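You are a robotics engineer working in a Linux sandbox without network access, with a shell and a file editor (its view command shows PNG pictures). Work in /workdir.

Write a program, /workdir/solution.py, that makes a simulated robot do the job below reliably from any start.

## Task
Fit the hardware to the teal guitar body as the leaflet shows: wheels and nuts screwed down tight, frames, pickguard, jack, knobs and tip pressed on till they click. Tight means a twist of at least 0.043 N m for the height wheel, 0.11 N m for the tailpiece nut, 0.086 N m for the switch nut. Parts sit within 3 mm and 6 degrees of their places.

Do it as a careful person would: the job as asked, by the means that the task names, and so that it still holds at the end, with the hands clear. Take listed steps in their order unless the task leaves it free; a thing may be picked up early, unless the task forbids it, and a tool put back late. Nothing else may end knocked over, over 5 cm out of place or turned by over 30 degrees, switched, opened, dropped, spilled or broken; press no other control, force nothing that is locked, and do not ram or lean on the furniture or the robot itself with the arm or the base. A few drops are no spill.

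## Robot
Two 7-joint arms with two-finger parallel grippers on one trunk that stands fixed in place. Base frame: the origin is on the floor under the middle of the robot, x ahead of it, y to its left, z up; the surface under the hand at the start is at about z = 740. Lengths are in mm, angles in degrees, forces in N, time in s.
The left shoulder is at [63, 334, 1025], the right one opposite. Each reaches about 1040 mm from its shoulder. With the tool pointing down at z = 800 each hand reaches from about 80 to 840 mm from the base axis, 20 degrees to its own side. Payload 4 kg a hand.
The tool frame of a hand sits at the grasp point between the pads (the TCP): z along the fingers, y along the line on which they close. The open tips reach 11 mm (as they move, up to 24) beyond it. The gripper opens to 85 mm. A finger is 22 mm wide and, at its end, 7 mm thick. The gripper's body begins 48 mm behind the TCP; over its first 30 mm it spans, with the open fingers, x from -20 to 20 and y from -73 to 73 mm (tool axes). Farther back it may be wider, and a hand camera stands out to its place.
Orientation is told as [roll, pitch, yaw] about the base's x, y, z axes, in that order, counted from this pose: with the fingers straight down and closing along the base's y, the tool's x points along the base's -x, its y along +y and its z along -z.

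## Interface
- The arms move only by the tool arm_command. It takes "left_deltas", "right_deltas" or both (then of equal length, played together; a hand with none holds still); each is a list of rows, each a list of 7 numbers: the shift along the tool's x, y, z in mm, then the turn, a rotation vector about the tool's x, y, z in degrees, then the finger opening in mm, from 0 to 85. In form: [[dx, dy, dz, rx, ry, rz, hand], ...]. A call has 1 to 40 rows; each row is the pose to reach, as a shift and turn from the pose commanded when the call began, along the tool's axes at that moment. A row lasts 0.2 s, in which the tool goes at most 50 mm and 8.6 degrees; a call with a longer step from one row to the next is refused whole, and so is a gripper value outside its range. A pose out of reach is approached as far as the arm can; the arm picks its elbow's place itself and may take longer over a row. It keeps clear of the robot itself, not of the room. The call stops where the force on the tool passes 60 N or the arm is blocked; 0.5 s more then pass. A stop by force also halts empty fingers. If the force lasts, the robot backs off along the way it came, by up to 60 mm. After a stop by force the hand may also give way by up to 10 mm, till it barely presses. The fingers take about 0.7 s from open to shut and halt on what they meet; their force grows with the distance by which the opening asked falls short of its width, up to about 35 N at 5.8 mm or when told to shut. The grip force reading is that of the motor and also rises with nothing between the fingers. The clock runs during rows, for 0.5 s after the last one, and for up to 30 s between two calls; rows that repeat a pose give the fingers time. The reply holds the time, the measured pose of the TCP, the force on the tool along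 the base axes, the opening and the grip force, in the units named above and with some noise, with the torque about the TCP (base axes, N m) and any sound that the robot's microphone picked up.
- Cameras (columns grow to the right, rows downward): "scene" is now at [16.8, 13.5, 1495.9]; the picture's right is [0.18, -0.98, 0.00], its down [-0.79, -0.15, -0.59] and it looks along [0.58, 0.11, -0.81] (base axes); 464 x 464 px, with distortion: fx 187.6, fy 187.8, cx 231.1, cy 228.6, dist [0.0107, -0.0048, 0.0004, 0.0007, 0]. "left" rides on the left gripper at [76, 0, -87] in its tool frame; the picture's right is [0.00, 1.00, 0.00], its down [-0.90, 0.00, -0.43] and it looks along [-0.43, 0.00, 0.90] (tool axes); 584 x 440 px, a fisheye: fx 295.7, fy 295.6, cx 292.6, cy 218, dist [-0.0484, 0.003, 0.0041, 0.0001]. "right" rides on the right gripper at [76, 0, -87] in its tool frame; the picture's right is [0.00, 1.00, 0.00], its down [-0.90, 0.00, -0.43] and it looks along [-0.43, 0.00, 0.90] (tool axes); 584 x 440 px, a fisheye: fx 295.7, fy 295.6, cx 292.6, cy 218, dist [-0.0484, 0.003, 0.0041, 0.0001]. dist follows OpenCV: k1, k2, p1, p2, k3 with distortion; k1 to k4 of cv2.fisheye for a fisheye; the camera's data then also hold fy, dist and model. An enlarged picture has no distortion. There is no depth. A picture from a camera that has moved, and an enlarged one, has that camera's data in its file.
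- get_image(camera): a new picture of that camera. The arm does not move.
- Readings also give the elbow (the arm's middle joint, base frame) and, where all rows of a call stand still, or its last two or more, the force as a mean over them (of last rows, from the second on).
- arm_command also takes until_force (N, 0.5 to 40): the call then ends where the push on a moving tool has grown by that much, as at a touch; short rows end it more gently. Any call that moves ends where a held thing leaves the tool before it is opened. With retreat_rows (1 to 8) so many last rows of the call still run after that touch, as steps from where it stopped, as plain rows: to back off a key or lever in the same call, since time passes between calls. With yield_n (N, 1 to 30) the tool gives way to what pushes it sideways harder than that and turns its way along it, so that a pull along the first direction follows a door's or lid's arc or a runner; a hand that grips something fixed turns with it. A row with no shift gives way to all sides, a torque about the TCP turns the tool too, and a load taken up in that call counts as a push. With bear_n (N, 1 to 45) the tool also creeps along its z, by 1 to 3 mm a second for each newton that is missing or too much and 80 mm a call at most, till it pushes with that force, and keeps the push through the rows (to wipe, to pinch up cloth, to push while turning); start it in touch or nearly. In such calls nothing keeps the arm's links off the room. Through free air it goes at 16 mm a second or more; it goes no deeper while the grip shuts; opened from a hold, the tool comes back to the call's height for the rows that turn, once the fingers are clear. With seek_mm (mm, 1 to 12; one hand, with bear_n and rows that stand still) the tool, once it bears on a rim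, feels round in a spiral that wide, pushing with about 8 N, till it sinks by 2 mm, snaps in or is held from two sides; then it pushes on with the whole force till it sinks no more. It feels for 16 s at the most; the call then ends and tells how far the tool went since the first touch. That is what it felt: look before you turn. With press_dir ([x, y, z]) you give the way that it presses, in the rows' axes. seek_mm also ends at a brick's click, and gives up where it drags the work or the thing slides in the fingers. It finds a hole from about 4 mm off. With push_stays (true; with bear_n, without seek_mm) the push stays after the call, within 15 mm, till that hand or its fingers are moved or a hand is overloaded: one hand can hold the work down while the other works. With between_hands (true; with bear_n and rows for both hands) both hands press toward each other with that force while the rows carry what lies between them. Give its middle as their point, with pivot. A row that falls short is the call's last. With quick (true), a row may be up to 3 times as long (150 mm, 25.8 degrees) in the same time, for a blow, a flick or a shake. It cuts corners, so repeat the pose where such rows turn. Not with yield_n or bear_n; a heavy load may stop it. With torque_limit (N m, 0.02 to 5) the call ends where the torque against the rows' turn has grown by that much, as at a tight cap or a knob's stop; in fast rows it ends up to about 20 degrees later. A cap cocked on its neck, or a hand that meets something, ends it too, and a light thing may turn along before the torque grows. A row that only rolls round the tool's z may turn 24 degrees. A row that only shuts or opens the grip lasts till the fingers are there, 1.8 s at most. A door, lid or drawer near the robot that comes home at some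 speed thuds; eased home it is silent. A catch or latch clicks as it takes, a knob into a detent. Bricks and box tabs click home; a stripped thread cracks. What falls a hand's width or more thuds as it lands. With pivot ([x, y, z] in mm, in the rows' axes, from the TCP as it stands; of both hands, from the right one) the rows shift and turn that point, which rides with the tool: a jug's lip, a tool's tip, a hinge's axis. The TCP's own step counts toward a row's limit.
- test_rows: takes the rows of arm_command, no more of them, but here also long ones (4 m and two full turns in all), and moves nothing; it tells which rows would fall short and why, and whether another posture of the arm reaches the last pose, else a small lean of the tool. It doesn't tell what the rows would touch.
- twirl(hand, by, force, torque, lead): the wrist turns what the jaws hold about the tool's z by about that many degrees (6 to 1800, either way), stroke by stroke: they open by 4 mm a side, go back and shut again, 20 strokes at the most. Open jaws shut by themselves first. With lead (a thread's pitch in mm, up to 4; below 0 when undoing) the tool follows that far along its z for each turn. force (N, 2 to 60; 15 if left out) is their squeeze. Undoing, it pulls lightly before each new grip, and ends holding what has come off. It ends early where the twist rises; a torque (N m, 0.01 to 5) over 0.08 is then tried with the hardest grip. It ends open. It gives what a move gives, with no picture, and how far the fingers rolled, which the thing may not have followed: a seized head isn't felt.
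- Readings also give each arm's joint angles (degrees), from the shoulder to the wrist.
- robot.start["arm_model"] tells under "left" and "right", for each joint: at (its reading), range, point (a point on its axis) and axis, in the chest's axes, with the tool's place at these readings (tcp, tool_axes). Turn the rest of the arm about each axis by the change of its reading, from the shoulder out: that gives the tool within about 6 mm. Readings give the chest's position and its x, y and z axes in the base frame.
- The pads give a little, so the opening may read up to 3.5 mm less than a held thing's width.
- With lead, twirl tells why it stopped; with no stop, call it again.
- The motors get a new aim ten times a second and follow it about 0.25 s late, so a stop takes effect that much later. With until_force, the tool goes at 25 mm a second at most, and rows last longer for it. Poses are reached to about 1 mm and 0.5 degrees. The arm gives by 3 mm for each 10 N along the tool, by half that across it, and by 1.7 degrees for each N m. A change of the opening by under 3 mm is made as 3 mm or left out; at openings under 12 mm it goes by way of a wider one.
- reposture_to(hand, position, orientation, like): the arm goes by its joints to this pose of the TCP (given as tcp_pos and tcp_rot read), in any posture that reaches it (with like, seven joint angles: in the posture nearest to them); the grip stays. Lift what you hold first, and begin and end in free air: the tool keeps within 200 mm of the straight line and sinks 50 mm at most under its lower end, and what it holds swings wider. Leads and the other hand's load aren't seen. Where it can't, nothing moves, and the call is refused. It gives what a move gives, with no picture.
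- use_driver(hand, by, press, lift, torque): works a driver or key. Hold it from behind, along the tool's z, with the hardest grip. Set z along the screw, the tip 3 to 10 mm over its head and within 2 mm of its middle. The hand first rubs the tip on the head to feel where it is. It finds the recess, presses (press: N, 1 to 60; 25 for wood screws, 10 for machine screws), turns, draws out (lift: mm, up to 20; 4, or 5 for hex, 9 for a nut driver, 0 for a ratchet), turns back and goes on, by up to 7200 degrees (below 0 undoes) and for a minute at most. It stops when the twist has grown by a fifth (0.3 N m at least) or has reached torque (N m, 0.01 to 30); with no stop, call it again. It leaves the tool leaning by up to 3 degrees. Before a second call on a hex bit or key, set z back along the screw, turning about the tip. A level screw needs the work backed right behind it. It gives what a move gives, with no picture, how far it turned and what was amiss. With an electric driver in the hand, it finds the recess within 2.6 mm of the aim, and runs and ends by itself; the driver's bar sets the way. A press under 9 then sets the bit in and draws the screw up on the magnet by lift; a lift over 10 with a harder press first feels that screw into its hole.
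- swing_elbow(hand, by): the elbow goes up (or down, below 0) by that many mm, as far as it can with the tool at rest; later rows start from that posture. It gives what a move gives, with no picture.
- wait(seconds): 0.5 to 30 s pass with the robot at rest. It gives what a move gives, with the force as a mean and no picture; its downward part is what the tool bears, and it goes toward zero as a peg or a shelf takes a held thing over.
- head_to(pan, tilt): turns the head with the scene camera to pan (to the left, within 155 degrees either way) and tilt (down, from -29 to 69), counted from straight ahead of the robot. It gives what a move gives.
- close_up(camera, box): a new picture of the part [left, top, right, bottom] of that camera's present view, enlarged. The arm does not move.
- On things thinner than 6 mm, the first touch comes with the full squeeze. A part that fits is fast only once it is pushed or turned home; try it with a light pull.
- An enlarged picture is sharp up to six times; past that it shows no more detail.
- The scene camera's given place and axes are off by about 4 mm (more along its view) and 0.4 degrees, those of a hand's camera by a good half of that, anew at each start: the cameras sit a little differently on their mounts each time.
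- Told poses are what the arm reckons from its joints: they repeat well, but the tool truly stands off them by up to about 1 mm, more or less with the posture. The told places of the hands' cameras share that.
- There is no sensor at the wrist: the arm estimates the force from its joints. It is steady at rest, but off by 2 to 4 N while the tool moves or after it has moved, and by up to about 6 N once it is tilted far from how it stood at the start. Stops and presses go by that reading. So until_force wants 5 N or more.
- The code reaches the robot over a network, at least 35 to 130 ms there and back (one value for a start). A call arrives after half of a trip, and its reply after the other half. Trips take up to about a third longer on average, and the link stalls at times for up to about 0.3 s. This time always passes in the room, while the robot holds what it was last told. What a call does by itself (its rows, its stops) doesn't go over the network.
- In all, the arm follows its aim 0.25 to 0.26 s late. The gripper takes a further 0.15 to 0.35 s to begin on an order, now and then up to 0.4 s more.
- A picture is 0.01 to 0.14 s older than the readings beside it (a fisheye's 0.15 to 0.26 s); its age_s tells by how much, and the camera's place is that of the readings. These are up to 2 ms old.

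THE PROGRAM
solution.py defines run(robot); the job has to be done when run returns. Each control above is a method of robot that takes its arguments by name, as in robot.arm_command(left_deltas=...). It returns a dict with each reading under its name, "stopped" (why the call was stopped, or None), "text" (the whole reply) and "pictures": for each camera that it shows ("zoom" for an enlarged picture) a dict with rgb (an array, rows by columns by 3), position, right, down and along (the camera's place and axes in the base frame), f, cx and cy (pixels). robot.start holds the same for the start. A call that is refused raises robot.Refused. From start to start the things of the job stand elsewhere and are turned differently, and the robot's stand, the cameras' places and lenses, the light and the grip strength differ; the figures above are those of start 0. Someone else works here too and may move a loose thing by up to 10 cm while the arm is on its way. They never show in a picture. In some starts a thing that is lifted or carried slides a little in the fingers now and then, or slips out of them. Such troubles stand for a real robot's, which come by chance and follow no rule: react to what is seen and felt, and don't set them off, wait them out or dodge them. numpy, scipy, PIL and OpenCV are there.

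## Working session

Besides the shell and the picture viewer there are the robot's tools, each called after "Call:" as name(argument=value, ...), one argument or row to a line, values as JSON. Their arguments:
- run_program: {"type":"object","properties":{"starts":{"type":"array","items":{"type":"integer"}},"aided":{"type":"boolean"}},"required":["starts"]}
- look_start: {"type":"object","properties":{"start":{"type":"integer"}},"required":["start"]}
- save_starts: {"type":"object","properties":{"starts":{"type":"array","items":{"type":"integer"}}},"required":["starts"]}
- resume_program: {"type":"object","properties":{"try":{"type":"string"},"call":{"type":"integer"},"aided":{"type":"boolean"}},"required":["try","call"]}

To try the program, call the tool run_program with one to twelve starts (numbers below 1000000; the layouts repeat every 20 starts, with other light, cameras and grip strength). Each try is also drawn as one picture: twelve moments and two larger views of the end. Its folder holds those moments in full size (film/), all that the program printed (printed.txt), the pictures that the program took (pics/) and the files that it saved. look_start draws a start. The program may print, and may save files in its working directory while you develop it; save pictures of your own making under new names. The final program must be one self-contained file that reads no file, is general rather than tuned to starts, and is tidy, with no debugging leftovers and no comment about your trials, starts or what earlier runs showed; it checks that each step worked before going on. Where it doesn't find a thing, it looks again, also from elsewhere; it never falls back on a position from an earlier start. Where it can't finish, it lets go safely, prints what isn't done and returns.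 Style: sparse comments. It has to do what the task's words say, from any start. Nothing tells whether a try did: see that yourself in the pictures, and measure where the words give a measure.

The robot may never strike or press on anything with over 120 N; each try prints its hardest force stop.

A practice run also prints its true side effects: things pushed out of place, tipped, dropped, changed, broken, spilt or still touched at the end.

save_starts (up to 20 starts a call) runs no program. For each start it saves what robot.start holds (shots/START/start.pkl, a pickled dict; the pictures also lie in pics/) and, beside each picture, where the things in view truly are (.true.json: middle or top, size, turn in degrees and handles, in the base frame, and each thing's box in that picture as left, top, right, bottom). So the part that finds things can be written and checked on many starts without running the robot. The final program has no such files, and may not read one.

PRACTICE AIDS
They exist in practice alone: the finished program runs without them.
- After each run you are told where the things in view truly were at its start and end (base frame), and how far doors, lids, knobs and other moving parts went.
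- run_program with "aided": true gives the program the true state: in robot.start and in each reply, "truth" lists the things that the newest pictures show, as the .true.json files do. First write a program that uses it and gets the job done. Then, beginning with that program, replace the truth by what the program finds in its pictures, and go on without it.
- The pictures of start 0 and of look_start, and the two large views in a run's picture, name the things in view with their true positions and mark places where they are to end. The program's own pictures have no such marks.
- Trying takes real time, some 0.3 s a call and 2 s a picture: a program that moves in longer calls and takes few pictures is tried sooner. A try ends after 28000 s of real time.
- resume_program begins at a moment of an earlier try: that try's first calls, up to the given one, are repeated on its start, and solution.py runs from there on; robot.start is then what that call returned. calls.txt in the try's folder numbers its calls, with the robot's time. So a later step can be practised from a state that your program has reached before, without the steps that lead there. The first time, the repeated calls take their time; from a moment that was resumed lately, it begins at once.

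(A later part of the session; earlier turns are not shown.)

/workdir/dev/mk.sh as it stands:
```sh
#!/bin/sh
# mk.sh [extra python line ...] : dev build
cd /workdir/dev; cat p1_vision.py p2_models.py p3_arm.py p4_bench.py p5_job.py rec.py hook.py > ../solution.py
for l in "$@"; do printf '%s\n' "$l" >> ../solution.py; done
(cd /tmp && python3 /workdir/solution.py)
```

```bash
cd /workdir/dev && sed -n 301,600p p5_job.py; cat hook.py x6.py
```

```text
        guesses = [(0, [hand], 1.5, [2, 1, 0.2, 0.3, 0.5, 1])]
        if kind.period:
            guesses += [(0.06, moved(slides, [0], range(-24, 25, 3), [0]), 6, [3] * 6),
                        (0.06, moved([0], range(-15, 16, 3), range(-6, 7, 3), range(-8, 9)), 6, [3] * 6)]
        else:  # the tilt of a small round part hardly shows, so it takes strong evidence
            guesses += [(0.1, moved(slides, [0], [0], [0]), 1.5, [1, 1, 3, 0.3, 0.5, 1]),
                        (0.2, moved(slides, [0], range(-40, 41, 5), [0]), 6, [3, 1, 3, 0.3, 5, 1])]
        _, frame, slack = best_of((score - handicap, frame, slack) for handicap, frames, reach, slack in guesses
                                  for score, frame in plan.scan(shape, frames, reach, 0.5))
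        frame = fit([(plan, shape)], frame, slack, about=middle)[0]
        arm.load.frame = inverse(hand) @ frame @ arm.load.frame

    def release(self, arm):
        load, arm.load = arm.load, None
        arm.fingers(arm.span + 7)
        return Part(load.kind, arm.frame @ load.frame)

    def upright_arm(self, site, preferred):
        """An arm that reaches a site with its fingers straight down."""
        place = carry(self.bench.body, [*site.at, 0])[:2]
        return min(self.arms, key=lambda arm: max(norm(place - arm.shoulder[:2]), 695) - (arm is preferred))

    def lay(self, arm, frame):
        hand = frame @ inverse(arm.load.frame)
        self.travel(arm, raised(hand, 30))
        arm.move(raised(hand, 12), step=15)
        arm.feel(raised(hand, -16), 6, 1.2)
        part = Part(self.release(arm).kind, frame)
        self.bench.loose.append(part)
        self.bench.upset.add(part.kind)
        arm.move(arm.aim @ pose([0, 0, 40]), step=20)
        if part.kind.slender and part.tilt():
            self.roll_over(arm, part)

    def roll_over(self, arm, part):
        """Tips a slender part onto its next face by stroking its upper edge with the shut fingertips."""
        kind, middle, ahead = part.kind, part.middle(), np.cross(UP, part.frame[:3, 0])
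        ground = pose([*middle[:2], self.bench.floor(middle)], bearing_of(part.frame[:3, 0]))
        _, reach, height = max(carry(inverse(ground), part.skin()), key=lambda point: point[1] + 0.3 * point[2])
        stroke = [pose(carry(ground, [0, reach + 4.5 + y, z + tip_depth(0) - 1.5]), yaw_of(arm.aim))
                  for z, y in height * heading(np.arange(0, 61, 10))]
        arm.move(raised(stroke[0], 20), 0)
        arm.send(between(arm.aim, stroke[0], 4) + stroke, until_force=12)
        part.frame = ground @ pose([0, reach + height / 2, 0]) @ kind.rest(90 * (part.tilt() > 90))
        arm.move(raised(arm.aim, 40), step=20)

    def landings(self, arm):
        """Yields the frames on the ground that the load may be left at: its rests, and last as it is held."""
        load, kind = arm.load, arm.load.kind
        for tilt in kind.tilts[:kind.tilts.index(Part(kind, arm.frame @ load.frame).tilt()) + 1]:
            rest, twins = kind.rest(tilt), swung(load.frame, range(0, 360, kind.period or 15))
            load.frame = min(twins, key=lambda held: tilt_of(rest @ inverse(held)))
            yield rest
        yield pose([*-load.middle()[:2], -lowest(pose(), arm.boxes(0))]) @ load.frame

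    def lodgings(self, arm, taker):
        """Yields frames at which the load can be set down in reach of the taker, upright and near ones first."""
        bench, kind = self.bench, arm.load.kind
        bounds, spots = bench.bounds()
        spots = spots[bounds.query(spots)[0] > min(kind.radius, 30) + 12]
        spots = sorted(spots, key=lambda spot: norm(spot - arm.frame[:2, 3]) / 4 + sum(
            max(0, abs(norm(spot - other.shoulder[:2]) - 500) - 150) for other in (arm, taker)))
        for rest in self.landings(arm):
            toppled = tilt_of(rest) > 1
            margin = 10 + kind.width * (kind.slender and toppled)
            for spot in spots[:20] + spots[20::1 + len(spots) // 60]:
                frames = [frame @ rest for frame in swung(pose([*spot, bench.floor(spot)]), range(0, 360, 15))]
                frames = [frame for frame in frames if bounds.query(carry(frame, kind.skin)[:, :2])[0].min() > margin]
                frames = frames and bench.settings(arm, arm.load, arm.span, frames, drop=kind.stand)
                yield from frames[::3] if kind.period or toppled else frames[:1]

    def set_down(self, arm, site):
        """Leaves the load where a hand can take it better."""
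        taker = self.upright_arm(site, arm)
        for frame in self.lodgings(arm, taker):
            part = Part(site.kind, frame)
            if self.bench.grasp(taker, part, site)[0] < (DETOUR if part.tilt() else 10):
                return self.lay(arm, frame)
        self.unload(arm)

    def unload(self, arm):
        """Sets down what a hand still holds, if need be right below it."""
        if arm.load:
            for frame in self.lodgings(arm, arm):
                return self.lay(arm, frame)
            arm.feel(raised(arm.aim, TABLE - arm.aim[2, 3]), 6, 3)
            arm.lost = self.release(arm)
            raise Setback(f"there was no room for the {arm.lost.kind.name}")

    def insert(self, arm, site):
        """Slides the load into its place and lets go."""
        bench, hover = self.bench, max(site.entry + 20, 38)
        spot = inverse(bench.body) @ bench.seatings(arm, arm.load, arm.span, site)[0]

        def hand(body, height, nudge=(0, 0)):
            frame = body @ raised(spot, height - site.caught) @ inverse(arm.load.frame)
            return pose(turn([0, 0, yaw_of(frame)]) @ [*nudge, 0]) @ frame

        self.heard.clear()
        self.travel(arm, bench.peek(arm, hand(bench.body, hover), site))
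        body = self.sight_site(arm, site)
        arm.move(hand(body, hover), step=25)
        self.sight_load(arm)
        for nudge in NUDGES:
            arm.move(hand(body, site.entry + 4, nudge), step=15)
            arm.feel(hand(body, site.caught - 5, nudge), 7, 1.4)
            height = (inverse(body) @ arm.frame @ arm.load.frame)[2, 3]
            if height < site.seat - 2.5:
                break
            if height < site.caught + min(2.5, (site.entry - site.caught) / 2):
                bench.placed = Part(self.release(arm).kind, spot)
                return
            arm.move(raised(arm.aim, site.entry + 5 - height), step=10)
        arm.load.ready = bool(site.kind.stand)  # a thin part is hard to pick up again
        raise Setback(f"the {site.kind.name} did not slide into its place")

    def press(self, arm, site):
        """Presses a part home from above with the fingertips."""
        kind, body = site.kind, self.bench.body
        yaw = yaw_of(inverse(body) @ arm.aim)
        yaw = site.yaw + 180 * round((yaw - site.yaw) / 180) if kind.period else yaw
        touch = body @ pose([*site.at, site.caught + kind.height - kind.boss + tip_depth(kind.thumbs)], yaw)
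        push = np.array([*-0.3 * arm.outward(touch[:3, 3]), -1])  # a pressing arm gives outward as well as up
        over = pose(-5 * push) @ touch
        arm.move(raised(arm.aim, over[2, 3] + 3 - arm.aim[2, 3]), step=12)
        arm.move(over, kind.thumbs)
        for force in (30, 40):
            arm.feel(pose(33 * push) @ touch, force, 1.5)
            arm.send(between(arm.aim, over, 10) + [over])
            if self.heard[-1:] in (["snap"], ["click"]):
                return
        placed = self.bench.placed
        if not placed.ready:  # after a second failure it is taken out and fitted anew
            self.bench.loose.append(Part(kind, body @ placed.frame))
            self.bench.placed = None
        placed.ready = False
        raise Setback(f"the {kind.name} did not click")

    def screw(self, arm, site):
        """Turns a wheel or nut down stroke by stroke, till it resists with more than the twist asked."""
        kind = site.kind
        axis = self.bench.body @ pose([*site.at, site.seat + kind.grip + 0.3 + tip_depth(kind.width)])
        if kind is NUT:  # the tailpiece's bar leaves room only for short strokes with the fingers' edges
            holds, angles = swung(pose([6.5 * np.sign(site.at[0]), 0, 0]), (0, 180)), np.linspace(25, -25, 3)
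        else:
            holds, angles = swung(pose(), range(0, 360, 15)), np.linspace(105, -105, 10)
        hold = min(holds, key=lambda hold: arm.strain(axis @ hold))
        wide, shut = kind.width + 7, kind.width - site.squeeze

        def hand(angle):
            return axis @ pose(yaw=angle) @ hold

        def wind(path, openings, **options):
            if arm.send([hand(angle) for angle in path], openings, touching=True, **options):
                raise Setback(f"the hand met something while turning the {kind.name}")

        def resistance(angle):
            wind(angle - np.array([0, 4, 7, 10]), 0)
            gripped = arm.twist(axis[:3, 3])
            arm.fingers(wide)
            return gripped - arm.twist(axis[:3, 3])

        above = raised(hand(angles[1]), 24)
        clear = raised(arm.aim, above[2, 3] - arm.aim[2, 3])
        arm.follow(between(arm.aim, clear, 12) + arm.route(clear, above, 12) + [above], wide)
        if arm.feel(hand(angles[1]), 9, 4):
            raise Setback(f"the fingers met something beside the {kind.name}")
        wind(angles[[0, 0]], wide, quick=True)
        cycle, grips = [*angles, *angles[::-1]], [shut] * len(angles) + [wide] * len(angles)
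        lead, placed = site.pitch * np.ptp(angles) / 360, self.bench.placed
        strokes, twists = round((placed.frame[2, 3] - site.seat) / lead), []
        for _ in range(10):
            while strokes > 0:
                count = min(strokes, 40 // len(cycle))
                wind(cycle * count, grips * count, quick=True)
                strokes, twists = strokes - count, []
                placed.frame[2, 3] = max(site.seat, placed.frame[2, 3] - count * lead)
            # The twist that the fingers keep up depends on how they lie on the facets.
            twists = twists[-4:] + [resistance(angles[0] - 10 * k) for k in range(4)]
            if len(twists) == 8 and np.mean(twists) > 0.06 and sorted(twists)[-2] > site.twist + 0.02:
                return
            wind(angles[0] - np.array([20, 0]), wide, quick=True)
            strokes = 0 if np.mean(twists[-4:]) > 0.04 else int(220 / np.ptp(angles))
        raise Setback(f"the {kind.name} did not get tight")

    def sees_placed(self, arm, site):
        bench, kind, frame = self.bench, site.kind, self.bench.placed.frame
        frames = [bench.body @ raised(frame, rise) for rise in (0, site.seat - frame[2, 3])]
        plan = arm.look(Part(kind, frames[0]).middle(), kind.radius + 14, kind.grain,
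                        blockers=[(bench.shape().block(MAT, -40, 0), bench.body)])
        return plan.scan(kind.shape, frames, 3, 0.5 + kind.radius / 150)[0][0] > 0.55

    def visit(self, arm, site):
        """Goes over a part that is not fastened yet, and makes sure that it is still there."""
        bench, kind = self.bench, site.kind
        self.travel(arm, min(swung(bench.body @ site.frame(85), (0, 180)), key=arm.effort), max(40, kind.width + 7))
        if not self.sees_placed(arm, site):
            arm.lost, bench.placed = Part(kind, bench.body @ bench.placed.frame), None
            raise Setback(f"the {kind.name} has left its place")
        self.sight_site(arm, site)

    def deliver(self, site):
        for _ in range(6):
            arm = next((arm for arm in self.arms if arm.load), None)
            if not arm:
                arm, part = self.choose(site)
                self.pick(arm, part, site)
            if arm.load.ready and self.bench.seatings(arm, arm.load, arm.span, site):
                self.insert(arm, site)
                return arm
            self.set_down(arm, site)
        raise Setback(f"the {site.kind.name} cannot be held the way that its place needs")

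    def resume(self, site):
        self.overlook_body()
        place = carry(self.bench.body, [*site.at, 0])
        arm = self.upright_arm(site, min(self.arms, key=lambda arm: norm(arm.frame[:3, 3] - place)))
        self.visit(arm, site)
        return arm

    def fasten(self, arm, site):
        bench, kind = self.bench, site.kind
        if (site.clicks or site.pitch) and self.upright_arm(site, arm) is not arm:
            arm = self.upright_arm(site, arm)
            self.visit(arm, site)
        if site.clicks:
            self.press(arm, site)
        if site.pitch:
            self.screw(arm, site)
        bench.placed.frame[2, 3] = site.seat
        arm.move(raised(arm.aim, bench.body[2, 3] + 85 - arm.aim[2, 3]), max(arm.opening, kind.width + 7), step=20)
        if not self.sees_placed(arm, site):
            raise Setback(f"the {kind.name} is not seen in its place")
        bench.fitted, bench.placed = bench.mounted(), None

    def back_off(self, arm):
        if self.bench.mat is not None and arm.frame[2, 3] < self.bench.floor(arm.frame[:3, 3]) + 70:
            if not arm.load:
                arm.fingers(arm.width + 7)
            arm.move(raised(arm.aim, 40), step=15)

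    def recover(self, site):
        for arm in self.arms:
            self.back_off(arm)
            if arm.lost:
                self.seek(arm.lost, site)
                arm.lost = None
            if arm.tangled() and not arm.load:
                self.park(arm)

    def complete(self, site):
        for _ in range(ATTEMPTS):
            try:
                self.recover(site)
                return self.fasten(self.resume(site) if self.bench.placed else self.deliver(site), site)
            except (Setback, self.robot.Refused) as setback:
                trouble = setback
                self.bench.upset.add(site.kind)
        raise trouble

    def work(self):
        self.survey()
        for site in STEPS:
            self.complete(site)


def run(robot):
    fitter = Fitter(robot)
    tidying = [functools.partial(action, arm)
               for action in (fitter.unload, fitter.back_off, fitter.park) for arm in fitter.arms]
    for stage in (fitter.work, *tidying):
        try:
            stage()
        except (Setback, robot.Refused) as setback:
            print(f"Stopped: {setback}.")
    left = [site.kind.name for site in STEPS[len(fitter.bench.fitted):]]
    print(f"Not fitted: {', '.join(left)}." if left else "All the hardware is fitted.")
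exec(open('/workdir/dev/dbg.py').read())
import traceback, copyreg
IMS=[]; LOOKS=[]; CUR={}; DEPTH=[0]
SH={id(k.shape):k.name for k in KINDS[::-1]}
def rel(f): return f'{f[:3,3]} {turn_of(f)}'
def flush_look():
    if CUR.get('plan') is not None:
        txt=f"{CUR['n']} {CUR['tag']} "+' '.join(f'{n[:3]}{n[-2:]}:{s:.2f}' for n,s in sorted(CUR['scores'],key=lambda x:-x[1])[:2])
        IMS.append(draw(CUR['plan'],CUR['items'][-1:] if CUR['tag']!='scout' else [(p.kind.shape,p.frame) for p in JOB.bench.loose],300,txt)); k=(len(IMS)-1)//24
        sheet(IMS[k*24:],6,f'sheet{k}.jpg')
        if CUR['tag']!='scout': log('  LOOK',txt,*CUR['notes'])
        LOOKS.append({a:b for a,b in CUR.items() if a not in('plan','items')}); pickle.dump(LOOKS,open('looks.pkl','wb'))
    CUR.clear()
_init=Plan.__init__
def init(self,picture,camera,middle,half,grain,blockers=()):
    flush_look(); _init(self,picture,camera,middle,half,grain,blockers)
    tag=[f.name for f in traceback.extract_stack() if f.name not in('look','init','head_plan','w')][-1]
    arm=min(JOB.arms,key=lambda a:norm(a.frame[:3,3]-camera[:3,3]))
    CUR.update(plan=self,n=JOB.robot.n,tag=tag,scores=[],items=[],notes=[],pic={**picture,'rgb':cv2.imencode('.jpg',picture['rgb'],[1,97])[1]},args=(camera,middle,half,grain),hand=arm.frame,width=arm.width,body=JOB.bench.body,fits=[],load=arm.load and (arm.load.kind.name,arm.load.frame),fitted=[(p.kind.name,p.frame) for p in JOB.bench.mounted()])
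Plan.__init__=init
_scan=Plan.scan
def scan(self,shape,frames,*a,**k):
    r=_scan(self,shape,frames,*a,**k)
    if CUR.get('plan') is self and CUR['tag']!='scout':
        if r[0][0]>=max([s for _,s in CUR['scores']],default=0): CUR['items'].append((shape,r[0][1]))
        CUR['scores'].append((SH.get(id(shape),'other'),r[0][0]))
    return r
Plan.scan=scan
_fit=fit
def fit(sights,frame,*a,**k):
    r=_fit(sights,frame,*a,**k)
    if CUR.get('plan') is sights[-1][0]:
        CUR['items'].append((sights[-1][1],r[0])); CUR['fits'].append((SH.get(id(sights[-1][1]),'other'),r[0])); CUR['notes']=[f'fit {r[1].min():.2f}',rel(r[0])]
        if CUR['tag']=='examine': CUR['notes'][1:]=[]
    return r
fit.__name__='fit'
def show(x):
    if isinstance(x,Arm): return x.side
    if isinstance(x,Site): return f'{x.kind.name}@{tuple(map(float,x.at))}'
    if isinstance(x,Part): return f'{x.kind.name}{x.frame[:3,3].round(1)}'+(f'/{x.tilt()}/{np.degrees(np.arctan2(x.frame[1,0],x.frame[0,0])):.0f}' if x.tilt() else '')
    if isinstance(x,np.ndarray) and x.shape==(4,4): return rel(x)
    if isinstance(x,list): return ','.join(k.name for k in x if JOB.lack(k))[:60]
    if isinstance(x,tuple): return ' '.join(map(show,x))
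    return str(x)
def trace(cls,name):
    if not hasattr(cls,name): return
    f=getattr(cls,name)
    def w(self,*a,**k):
        if name=='complete': save(self)
        if name not in QUIET and not (name=='sweep' and not any(map(self.lack,a[0]))): flush_look(); log('>',name,*map(show,a),f'[{time.time()-T0:.0f}s]')
        try: r=f(self,*a,**k)
        except Exception as e:
            flush_look()
            if not getattr(e,'told',0): log('!!',name,repr(e)); e.told=1
            raise
        if name=='examine' and r: CUR['notes'].append(f"tone {np.array(r.tone(CUR['plan']))} trust {r.trust:.2f} nov {self.bench.novelty(r):.2f} slant {tilt_of(r.frame):.0f}"); CUR['fits'].append((r.kind.name,r.frame))
        flush_look()
        if name=='sight_load' and a[0].load: log('  HELD',rel(a[0].load.frame))
        if name=='examine': log('  EXAM',show(a[1]),'->',show(r))
        if name=='sight_site' and r is not None: log('  LOCAL',rel(inverse(self.bench.body@a[1].frame(0))@r@a[1].frame(0)))
        if name=='sight_site' and r is not None: SITE[:]=r,a[1]
        if name=='release': SITE.clear()
        if name=='release': log('  FOOT',rel(inverse(self.bench.body)@r.frame))
        if name=='fasten':
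            B=self.bench.body; log('  TRUTH',[(t['name'],carry(inverse(B),t['centre']).round(1).tolist(),[round(z-787,1) for z in t['foot_top_z']],t['tilt'],t['yaw']) for t in NEW if t['name'] in NAMES and norm(carry(inverse(B),t['centre'])[:2]-a[1].at)<12])
        return r
    setattr(cls,name,w)
_tw=Arm.twist
def twist(self,p):
    r=_tw(self,p)
    if self.opening>20: log('  TWIST',round(getattr(self,'last',0)-r,3))
    self.last=r; return r
Arm.twist=twist
_feel=Arm.feel
def foot(a): return (inverse(JOB.bench.body)@a.frame@a.load.frame)[:3,3]
def feel(self,*a):
    r=_feel(self,*a)
    if self.load and SITE:
        f=(inverse(SITE[0])@self.frame@self.load.frame)[:3,3]-[*SITE[1].at,0]; log('  FELT',SITE[1].kind.name.replace(' ','_'),self.side,*(turn([0,0,-yaw_of(inverse(SITE[0])@self.frame)])@f).round(2),round(f[2]-SITE[1].caught,1))
    return r
Arm.feel=feel
SITE=[]
QUIET=('examine','sight_load','sight_site','release','fasten','sees_placed')
for n in 'complete survey sweep scout seek pick set_down insert lay press screw resume visit'.split()+list(QUIET): trace(Fitter,n)
class Pk(pickle.Pickler):
    def persistent_id(s,o):
        if isinstance(o,Kind): return ('kind',o.name)
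        if isinstance(o,Part): return ('part',o.kind.name,o.frame.tolist())
class Upk(pickle.Unpickler):
    def persistent_load(s,p):
        k=[k for k in KINDS if k.name==p[1]][0]
        return k if p[0]=='kind' else Part(k,np.array(p[2]))
def save(job):
    Pk(open(f'state{job.robot.n}.pkl','wb')).dump(({k:v for k,v in job.bench.__dict__.items() if k not in('before','after')},[{k:v for k,v in a.__dict__.items() if k!='robot'} for a in job.arms]))
def restore(job,fn):
    b,arms=Upk(open(fn,'rb')).load(); job.bench=Bench(); job.bench.__dict__.update(b); job.arms=[]
    for d in arms: a=Arm.__new__(Arm); a.__dict__.update(d); a.robot=job.robot; job.arms.append(a)
def run(robot):
    global JOB,T0
    T0=time.time(); robot=Spy(robot)
    try:
        if robot.start['t']>0:
            JOB=Fitter.__new__(Fitter); JOB.robot=robot; restore(JOB,STATE); robot.n=int(STATE.split('state')[-1][:-4])
        else: JOB=Fitter(robot)
        MAIN(JOB); log('END OK')
    except Exception: log(traceback.format_exc()); print('FAILED')
    flush_look(); save(JOB); log('real',time.time()-T0,'fitted',len(JOB.bench.fitted),'missing',[k.name for k in KINDS if JOB.lack(k)])
ATTEMPTS=8; ONLY=range(99)
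def MAIN(job):
    job.survey()
    for i,site in enumerate(STEPS):
        if i not in ONLY: continue
        try: job.complete(site)
        except Exception as e:
            log('SKIPPED',show(site),traceback.format_exc(limit=-2)); print('SKIPPED',show(site),e); put_away(job)
    put_away(job)
def put_away(job):
    job.bench.fitted,job.bench.placed=job.bench.mounted(),None
    for a in job.arms: a.lost=None
    for f in (job.unload,job.back_off,job.park):
        for a in job.arms: f(a)
DROPS=[0]; RATE=1/14
_send=Arm.send
def send(self,frames,opening=None,touching=False,**o):
    if self.load and not o and DROPS[0]>0:
        for k,(a,f) in enumerate(zip([self.aim]+frames,frames)):
            if norm(a[:3,3]-f[:3,3])>3 and RNG.random()<RATE:
                DROPS[0]-=1; part,self.load=self.load,None
                fr=(frames+[frames[-1]]*3)[:k+3]
                _send(self,fr,[0]*k+[min(85,self.span+14)]*3)
                self.lost=Part(part.kind,self.frame@part.frame); log('DROP',show(self.lost),'rel',carry(inverse(JOB.bench.body),self.lost.frame[:3,3]).round())
                raise Setback('dropped')
    return _send(self,frames,opening,touching,**o)
Arm.send=send
_glance=Fitter.glance
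def glance(self):
    r=_glance(self)
    if [a for a in self.arms if a.lost]: log('  SEEN',[(t['name'],t['centre'],t['tilt'],t['yaw']) for t in NEW if t['name'] in NAMES and 'centre' in t])
    return r
Fitter.glance=glance
_complete=Fitter.complete
def complete(self,site): DROPS[0]=1; return _complete(self,site)
Fitter.complete=complete
for s in STEPS:
    if s.pitch: s.pitch,s.seat=0,s.caught
STEPS[3].caught=STEPS[3].seat=12.2
_MAIN=MAIN
def MAIN(job):
    global RNG
    RNG=np.random.default_rng(int(job.robot.start['pictures']['scene']['rgb'].sum())); _MAIN(job)
ATTEMPTS=6
```

```bash
cd /workdir/dev && cat ex.sh; ./ex.sh 043_start149 0 400 | cut -c1-230 | head -70
```

```text
#!/bin/sh
# ex.sh run a b : examine results and events between calls
awk -v a=$2 -v b=$3 '/^  #/{n=substr($1,2)+0} (n>=a&&n<=b)' /workdir/runs/$1/log.txt | grep -E '^(!!|DROP|> (pick|lay|set_down))|EXAM.*-> [a-z]|LOOK.*examine.*fit' | sed -E 's/  */ /g; s/\[[0-9]+s\]//; s/ [a-z ]*@\([^)]*\) *$//; s/EXAM.*->/=/; s/tone \[[^]]*\] //; s/ LOOK//; s/examine //; s/Setback//;s/ where it had been seen//' | cut -c1-${4:-90} | tr '\n' '~' | sed 's/~ =/ =/g' | tr '~' '\n'
 38 picme:0.80 fit 0.76 trust 0.80 nov 0.00 slant 0 = pickup frame[ 489. -162.6 740. ]
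 39 picme:0.81 fit 0.38 trust 0.62 nov 0.00 slant 0 = pickup frame[ 521.2 -245.8 740. ]
 42 picup:0.85 fit 0.65 trust 0.77 nov 0.00 slant 0 = pickup[ 414.4 -266.5 740. ]
 43 picup:0.82 fit 0.80 trust 0.83 nov 0.00 slant 0 = pickup[ 344.3 -254.5 740. ]
 44 jacck:0.74 knoob:0.59 fit 0.50 trust 0.62 nov 0.00 slant 0 = jack[ 529.5 -322.1 740. ]
 45 swiut:0.70 taiut:0.56 fit 0.59 trust 0.68 nov 0.00 slant 0 = switch nut[ 334.3 -321. 740. ]
 46 swiip:0.74 taiut:0.36 fit 0.15 trust 0.51 nov 0.00 slant 0 = switch tip[ 460.4 -329.4 740. ]
 51 picrd:0.84 fit 0.47 trust 0.65 nov 0.00 slant 0 = pickguard[ 622.6 -210.4 752. ]
 56 swing:0.88 swiip:0.67 fit 0.73 trust 0.83 nov 0.00 slant 0 = switch ring[ 712.1 -207.2 752. ]
 79 taice:0.78 fit 0.32 trust 0.54 nov 0.00 slant 0 = tailpiece[355.5 527.6 740. ]
 80 brige:0.82 fit 0.27 trust 0.53 nov 0.00 slant 0 = bridge[478.7 603.5 740. ]
 81 knoob:0.71 heiel:0.62 fit 0.03 trust 0.41 nov 0.00 slant 0 = knob[527. 406.9 740. ]
 82 knoob:0.69 heiel:0.64 fit 0.04 trust 0.40 nov 0.00 slant 0 = knob[444.3 453.5 740. ]
 83 knoob:0.69 swiut:0.64 fit 0.02 trust 0.39 nov 0.00 slant 0 = knob[399.9 428.3 740. ]
 84 heiel:0.77 taiut:0.48 fit 0.69 trust 0.76 nov 0.00 slant 0 = height wheel[362.3 475.1 740. ]
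 85 heiel:0.81 taiut:0.50 fit 0.72 trust 0.78 nov 0.00 slant 0 = height wheel[533.6 590. 740. ]
 86 taiut:0.62 heiel:0.45 fit 0.67 trust 0.69 nov 0.00 slant 0 = tailpiece nut[485.1 530.9 740. ]
 87 taiut:0.63 swiip:0.46 fit 0.67 trust 0.69 nov 0.00 slant 0 = tailpiece nut[353. 437.7 740. ]
 91 conte:0.89 fit 0.65 trust 0.80 nov 0.00 slant 0 = control plate[620.3 502.3 752. ]
 92 knoob:0.72 swiip:0.62 fit 0.19 trust 0.49 nov 0.00 slant 0 = knob[708.9 543.9 740. ]
> pick left bridge[478.7 603.5 740. ]
 97 brige:0.88 fit 0.45 trust 0.65 nov 0.00 slant 0 = bridge[479.1 604.1 740. ]
> set_down
> lay left [519.92 493.08 819.01] [20.4 11.78 59.2 ] 
 116 brige:0.87 brige:0.86 fit 0.42 trust 0.75 nov 0.68 slant 0 = bridge[517.3 494.6 740. ]
> pick left bridge[517.3 494.6 740. ]
 121 brige:0.82 brige:0.82 fit 0.43 trust 0.70 nov 0.63 slant 0 = bridge[518.1 494.7 740. ]
> set_down
> lay left [519.92 493.08 790.15] [20.51 11.79 59.19] 
 140 brige:0.87 brige:0.87 fit 0.29 trust 0.70 nov 0.72 slant 0 = bridge[523.5 491.5 740. ]
> pick left bridge[523.5 491.5 740. ]
 145 brige:0.83 brige:0.82 fit 0.51 trust 0.76 nov 0.69 slant 0 = bridge[524. 491.8 740. ]
> set_down
> lay left [519.92 493.08 820.35] [20.51 11.79 59.19] 
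 164 brige:0.76 brige:0.75 fit 0.37 trust 0.61 nov 0.71 slant 146 = bridge[485.1 513.1 752.1]/146/52
> pick left bridge[485.1 513.1 752.1]/146/52
 169 brige:0.75 brige:0.75 fit 0.15 trust 0.53 nov 0.72 slant 146 = bridge[485.7 513.1 752.1]/146/53
> set_down
> lay left [504.53 483.04 752.12] [128.98 74.47 22.77] 
> pick left bridge[489.7 491.6 747.3]/90/60
 186 brige:0.62 brige:0.62 fit 0.00 trust 0.10 nov 0.00 slant 90 = bridge[512.5 477.5 747.3]/90/-120
!! pick ('the bridge was not')
 196 brige:0.79 brige:0.75 fit 0.23 trust 0.43 nov 0.43 slant 146 = bridge[506.1 482.6 752.1]/146/60
 197 brige:0.76 brige:0.75 fit 0.33 trust 0.49 nov 0.45 slant 148 = bridge[505.6 481.6 751.6]/146/60
 205 brige:0.82 brige:0.80 fit 0.08 trust 0.15 nov 0.04 slant 90 = bridge[ 488.3 -142.9 747.3]/90/-177
 218 brige:0.75 brige:0.75 fit 0.00 trust 0.09 nov 0.00 slant 90 = bridge[636.1 206.6 794.3]/90/97
 219 brige:0.82 brige:0.82 fit 0.06 trust 0.09 nov 0.00 slant 90 = bridge[623.4 98. 750.3]/90/-103
 232 brige:0.84 brige:0.84 fit 0.02 trust 0.47 nov 0.83 slant 180 = bridge[505.7 481.5 753.5]/180/60
> pick left bridge[505.6 481.6 751.6]/146/60
 244 brige:0.68 brige:0.67 fit 0.02 trust 0.38 nov 0.41 slant 148 = bridge[506.1 481.8 751.6]/146/60
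> set_down
> lay left [504.53 483.04 752.12] [128.98 74.47 22.77] 
> pick left bridge[489.7 491.6 747.3]/90/60
 261 brige:0.65 brige:0.62 fit 0.07 trust 0.47 nov 0.78 slant 180 = bridge[506.5 481.5 753.5]/180/60
!! pick ('the bridge was not')
 271 brige:0.76 brige:0.75 fit 0.40 trust 0.52 nov 0.45 slant 146 = bridge[505.6 482.1 752.1]/146/60
 280 brige:0.81 brige:0.81 fit 0.07 trust 0.30 nov 0.07 slant 100 = bridge[ 488.3 -129.9 748. ]/90/3
 293 brige:0.64 brige:0.64 fit 0.06 trust 0.12 nov 0.00 slant 90 = bridge[602.9 107.7 750.3]/90/73
 305 brige:0.84 brige:0.84 fit 0.26 trust 0.65 nov 0.84 slant 180 = bridge[505.5 482.7 753.5]/180/60
> pick left bridge[505.5 482.7 753.5]/180/60
 310 brige:0.73 brige:0.66 fit 0.21 trust 0.47 nov 0.48 slant 146 = bridge[506.1 482.9 752.1]/146/60
!! pick ('the bridge was not')
 321 brige:0.77 brige:0.75 fit 0.23 trust 0.34 nov 0.46 slant 146 = bridge[505.8 482.9 752.1]/146/60
 330 brige:0.79 brige:0.78 fit 0.07 trust 0.12 nov 0.03 slant 146 = bridge[ 490.5 -138.2 752.1]/146/180
 353 brige:0.82 brige:0.82 fit 0.03 trust 0.40 nov 0.83 slant 180 = bridge[505.8 482.2 753.5]/180/60
> pick left bridge[506.1 482.9 752.1]/146/60
 361 brige:0.67 brige:0.67 fit 0.36 trust 0.40 nov 0.42 slant 146 = bridge[505.9 482.2 752.1]/146/60
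> set_down
> lay left [504.53 483.04 752.12] [128.98 74.47 22.77] 
> pick left bridge[489.7 491.6 747.3]/90/60
```

```bash
cd /workdir/dev && ./mk.sh "ONLY=[8,11]" && cat rec.py | head -60
```

```text
import pickle, time, os
np.set_printoptions(suppress=True,linewidth=200,precision=2)
LOG=open('log.txt','w',buffering=1)
def log(*a): print(*a,file=LOG)
TRUTH={}; NEW=[]
class Spy:
    def __init__(s,robot): s._r=robot; s.start=robot.start; s.Refused=robot.Refused; s.n=0; s._see(robot.start)
    def _see(s,r):
        if r.get('truth'):
            NEW[:]=r['truth']
            for t in r['truth']:
                if 'centre' in t: TRUTH[t['name'],tuple(t['centre'])]=(s.n,t)
    def __getattr__(s,name):
        def call(**kw):
            s.n+=1
            r=getattr(s._r,name)(**kw); s._see(r)
            k=kw.get('hand') or ('left' if 'left_deltas' in kw else 'right' if 'right_deltas' in kw else getattr(s,'__dict__').get('k','left')); s.k=k
            if k+'_tcp_pos' in r:
                extra=[l.split('; the commanded')[0].replace('the force on the tool changed by as much as was asked','TOUCH') for l in r['text'].split('\n') if not l.startswith(('t:','left_','right_','chest','head')) and 'joints allow' not in l]
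                opts={a:(f'{len(b)}r w{b[-1][6]:.0f}' if a.endswith('deltas') else b) for a,b in kw.items() if a!='hand'}
                log(f"  #{s.n} {r['t']} {k[0]}",name if name!='arm_command' else '',*[f'{b}' if a.endswith('deltas') else f'{a}={b}' for a,b in opts.items()],'>',*r[k+'_tcp_pos'],'|',*r[k+'_tcp_rot'],'F',*r[k+'_wrist_force'],'Mz',r[k+'_moment'][2],'w',r[k+'_gripper_width'],r[k+'_grip_force'],'q7',r[k+'_joint angles'][6],'ez',round(r[k+'_elbow'][2]),*extra)
            return r
        return call
def pack(p):
    return {**p,'rgb':cv2.imencode('.png',p['rgb'])[1]}
```

Call:
run_program(
  starts=[151],
  aided=true,
)

```text
start 151: the program ran to its end; ended at 242 s after 167 calls; force stops 0; side effects: none; picture: runs/044_start151/film.png
truly, at the start (base frame, mm): cream pickup middle [519.0, -201.0, 753.0], turned 170.0 degrees; black pickup middle [429.0, -209.0, 753.0], turned 35.0 degrees; guitar bridge middle [505.0, 492.0, 747.0], turned -159.0 degrees; tailpiece middle [513.0, 610.0, 748.0], turned -44.0 degrees; control plate middle [733.0, 474.0, 753.0], turned -89.0 degrees; switch ring middle [710.0, -326.0, 753.0], turned -100.0 degrees; pickup frame middle [830.0, -245.0, 744.0], turned 102.0 degrees; pickup frame middle [615.0, -309.0, 744.0], turned -113.0 degrees; height wheel middle [595.0, 494.0, 744.0], turned -168.0 degrees; tailpiece nut middle [811.0, 322.0, 747.0], turned -148.0 degrees; height wheel middle [645.0, 420.0, 744.0], turned -154.0 degrees; tailpiece nut middle [617.0, 364.0, 747.0], turned 160.0 degrees; gold dome knob middle [785.0, 438.0, 749.0], turned 42.0 degrees; gold dome knob middle [557.0, 439.0, 749.0], turned -106.0 degrees; gold dome knob middle [405.0, 582.0, 749.0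], turned 10.0 degrees; gold dome knob middle [635.0, 619.0, 749.0], turned -30.0 degrees
truly, at the end (base frame, mm): cream pickup middle [498.0, -271.0, 753.0], turned 170.0 degrees; black pickup middle [429.0, -209.0, 753.0], turned 35.0 degrees; guitar bridge middle [505.0, 492.0, 747.0], turned -159.0 degrees; tailpiece middle [513.0, 610.0, 748.0], turned -44.0 degrees; control plate middle [733.0, 474.0, 753.0], turned -89.0 degrees; switch ring middle [710.0, -326.0, 753.0], turned -100.0 degrees; pickup frame middle [830.0, -245.0, 744.0], turned 102.0 degrees; pickup frame middle [615.0, -309.0, 744.0], turned -113.0 degrees; height wheel middle [595.0, 494.0, 744.0], turned -168.0 degrees; tailpiece nut middle [811.0, 322.0, 747.0], turned -148.0 degrees; height wheel middle [645.0, 420.0, 744.0], turned -154.0 degrees; gold dome knob middle [785.0, 438.0, 749.0], turned 42.0 degrees; gold dome knob middle [557.0, 439.0, 749.0], turned -106.0 degrees; gold dome knob middle [405.0, 582.0, 749.0], turned 10.0 degrees; gold dome knob middle [635.0, 619.0, 749.0], turned -30.0 degrees; switch tip middle [419.0, -149.0, 749.0], turned -9.0 degrees
```

```bash
cd /workdir/dev && ./mk.sh "ATTEMPTS=12"
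```

```text
(no output)
```

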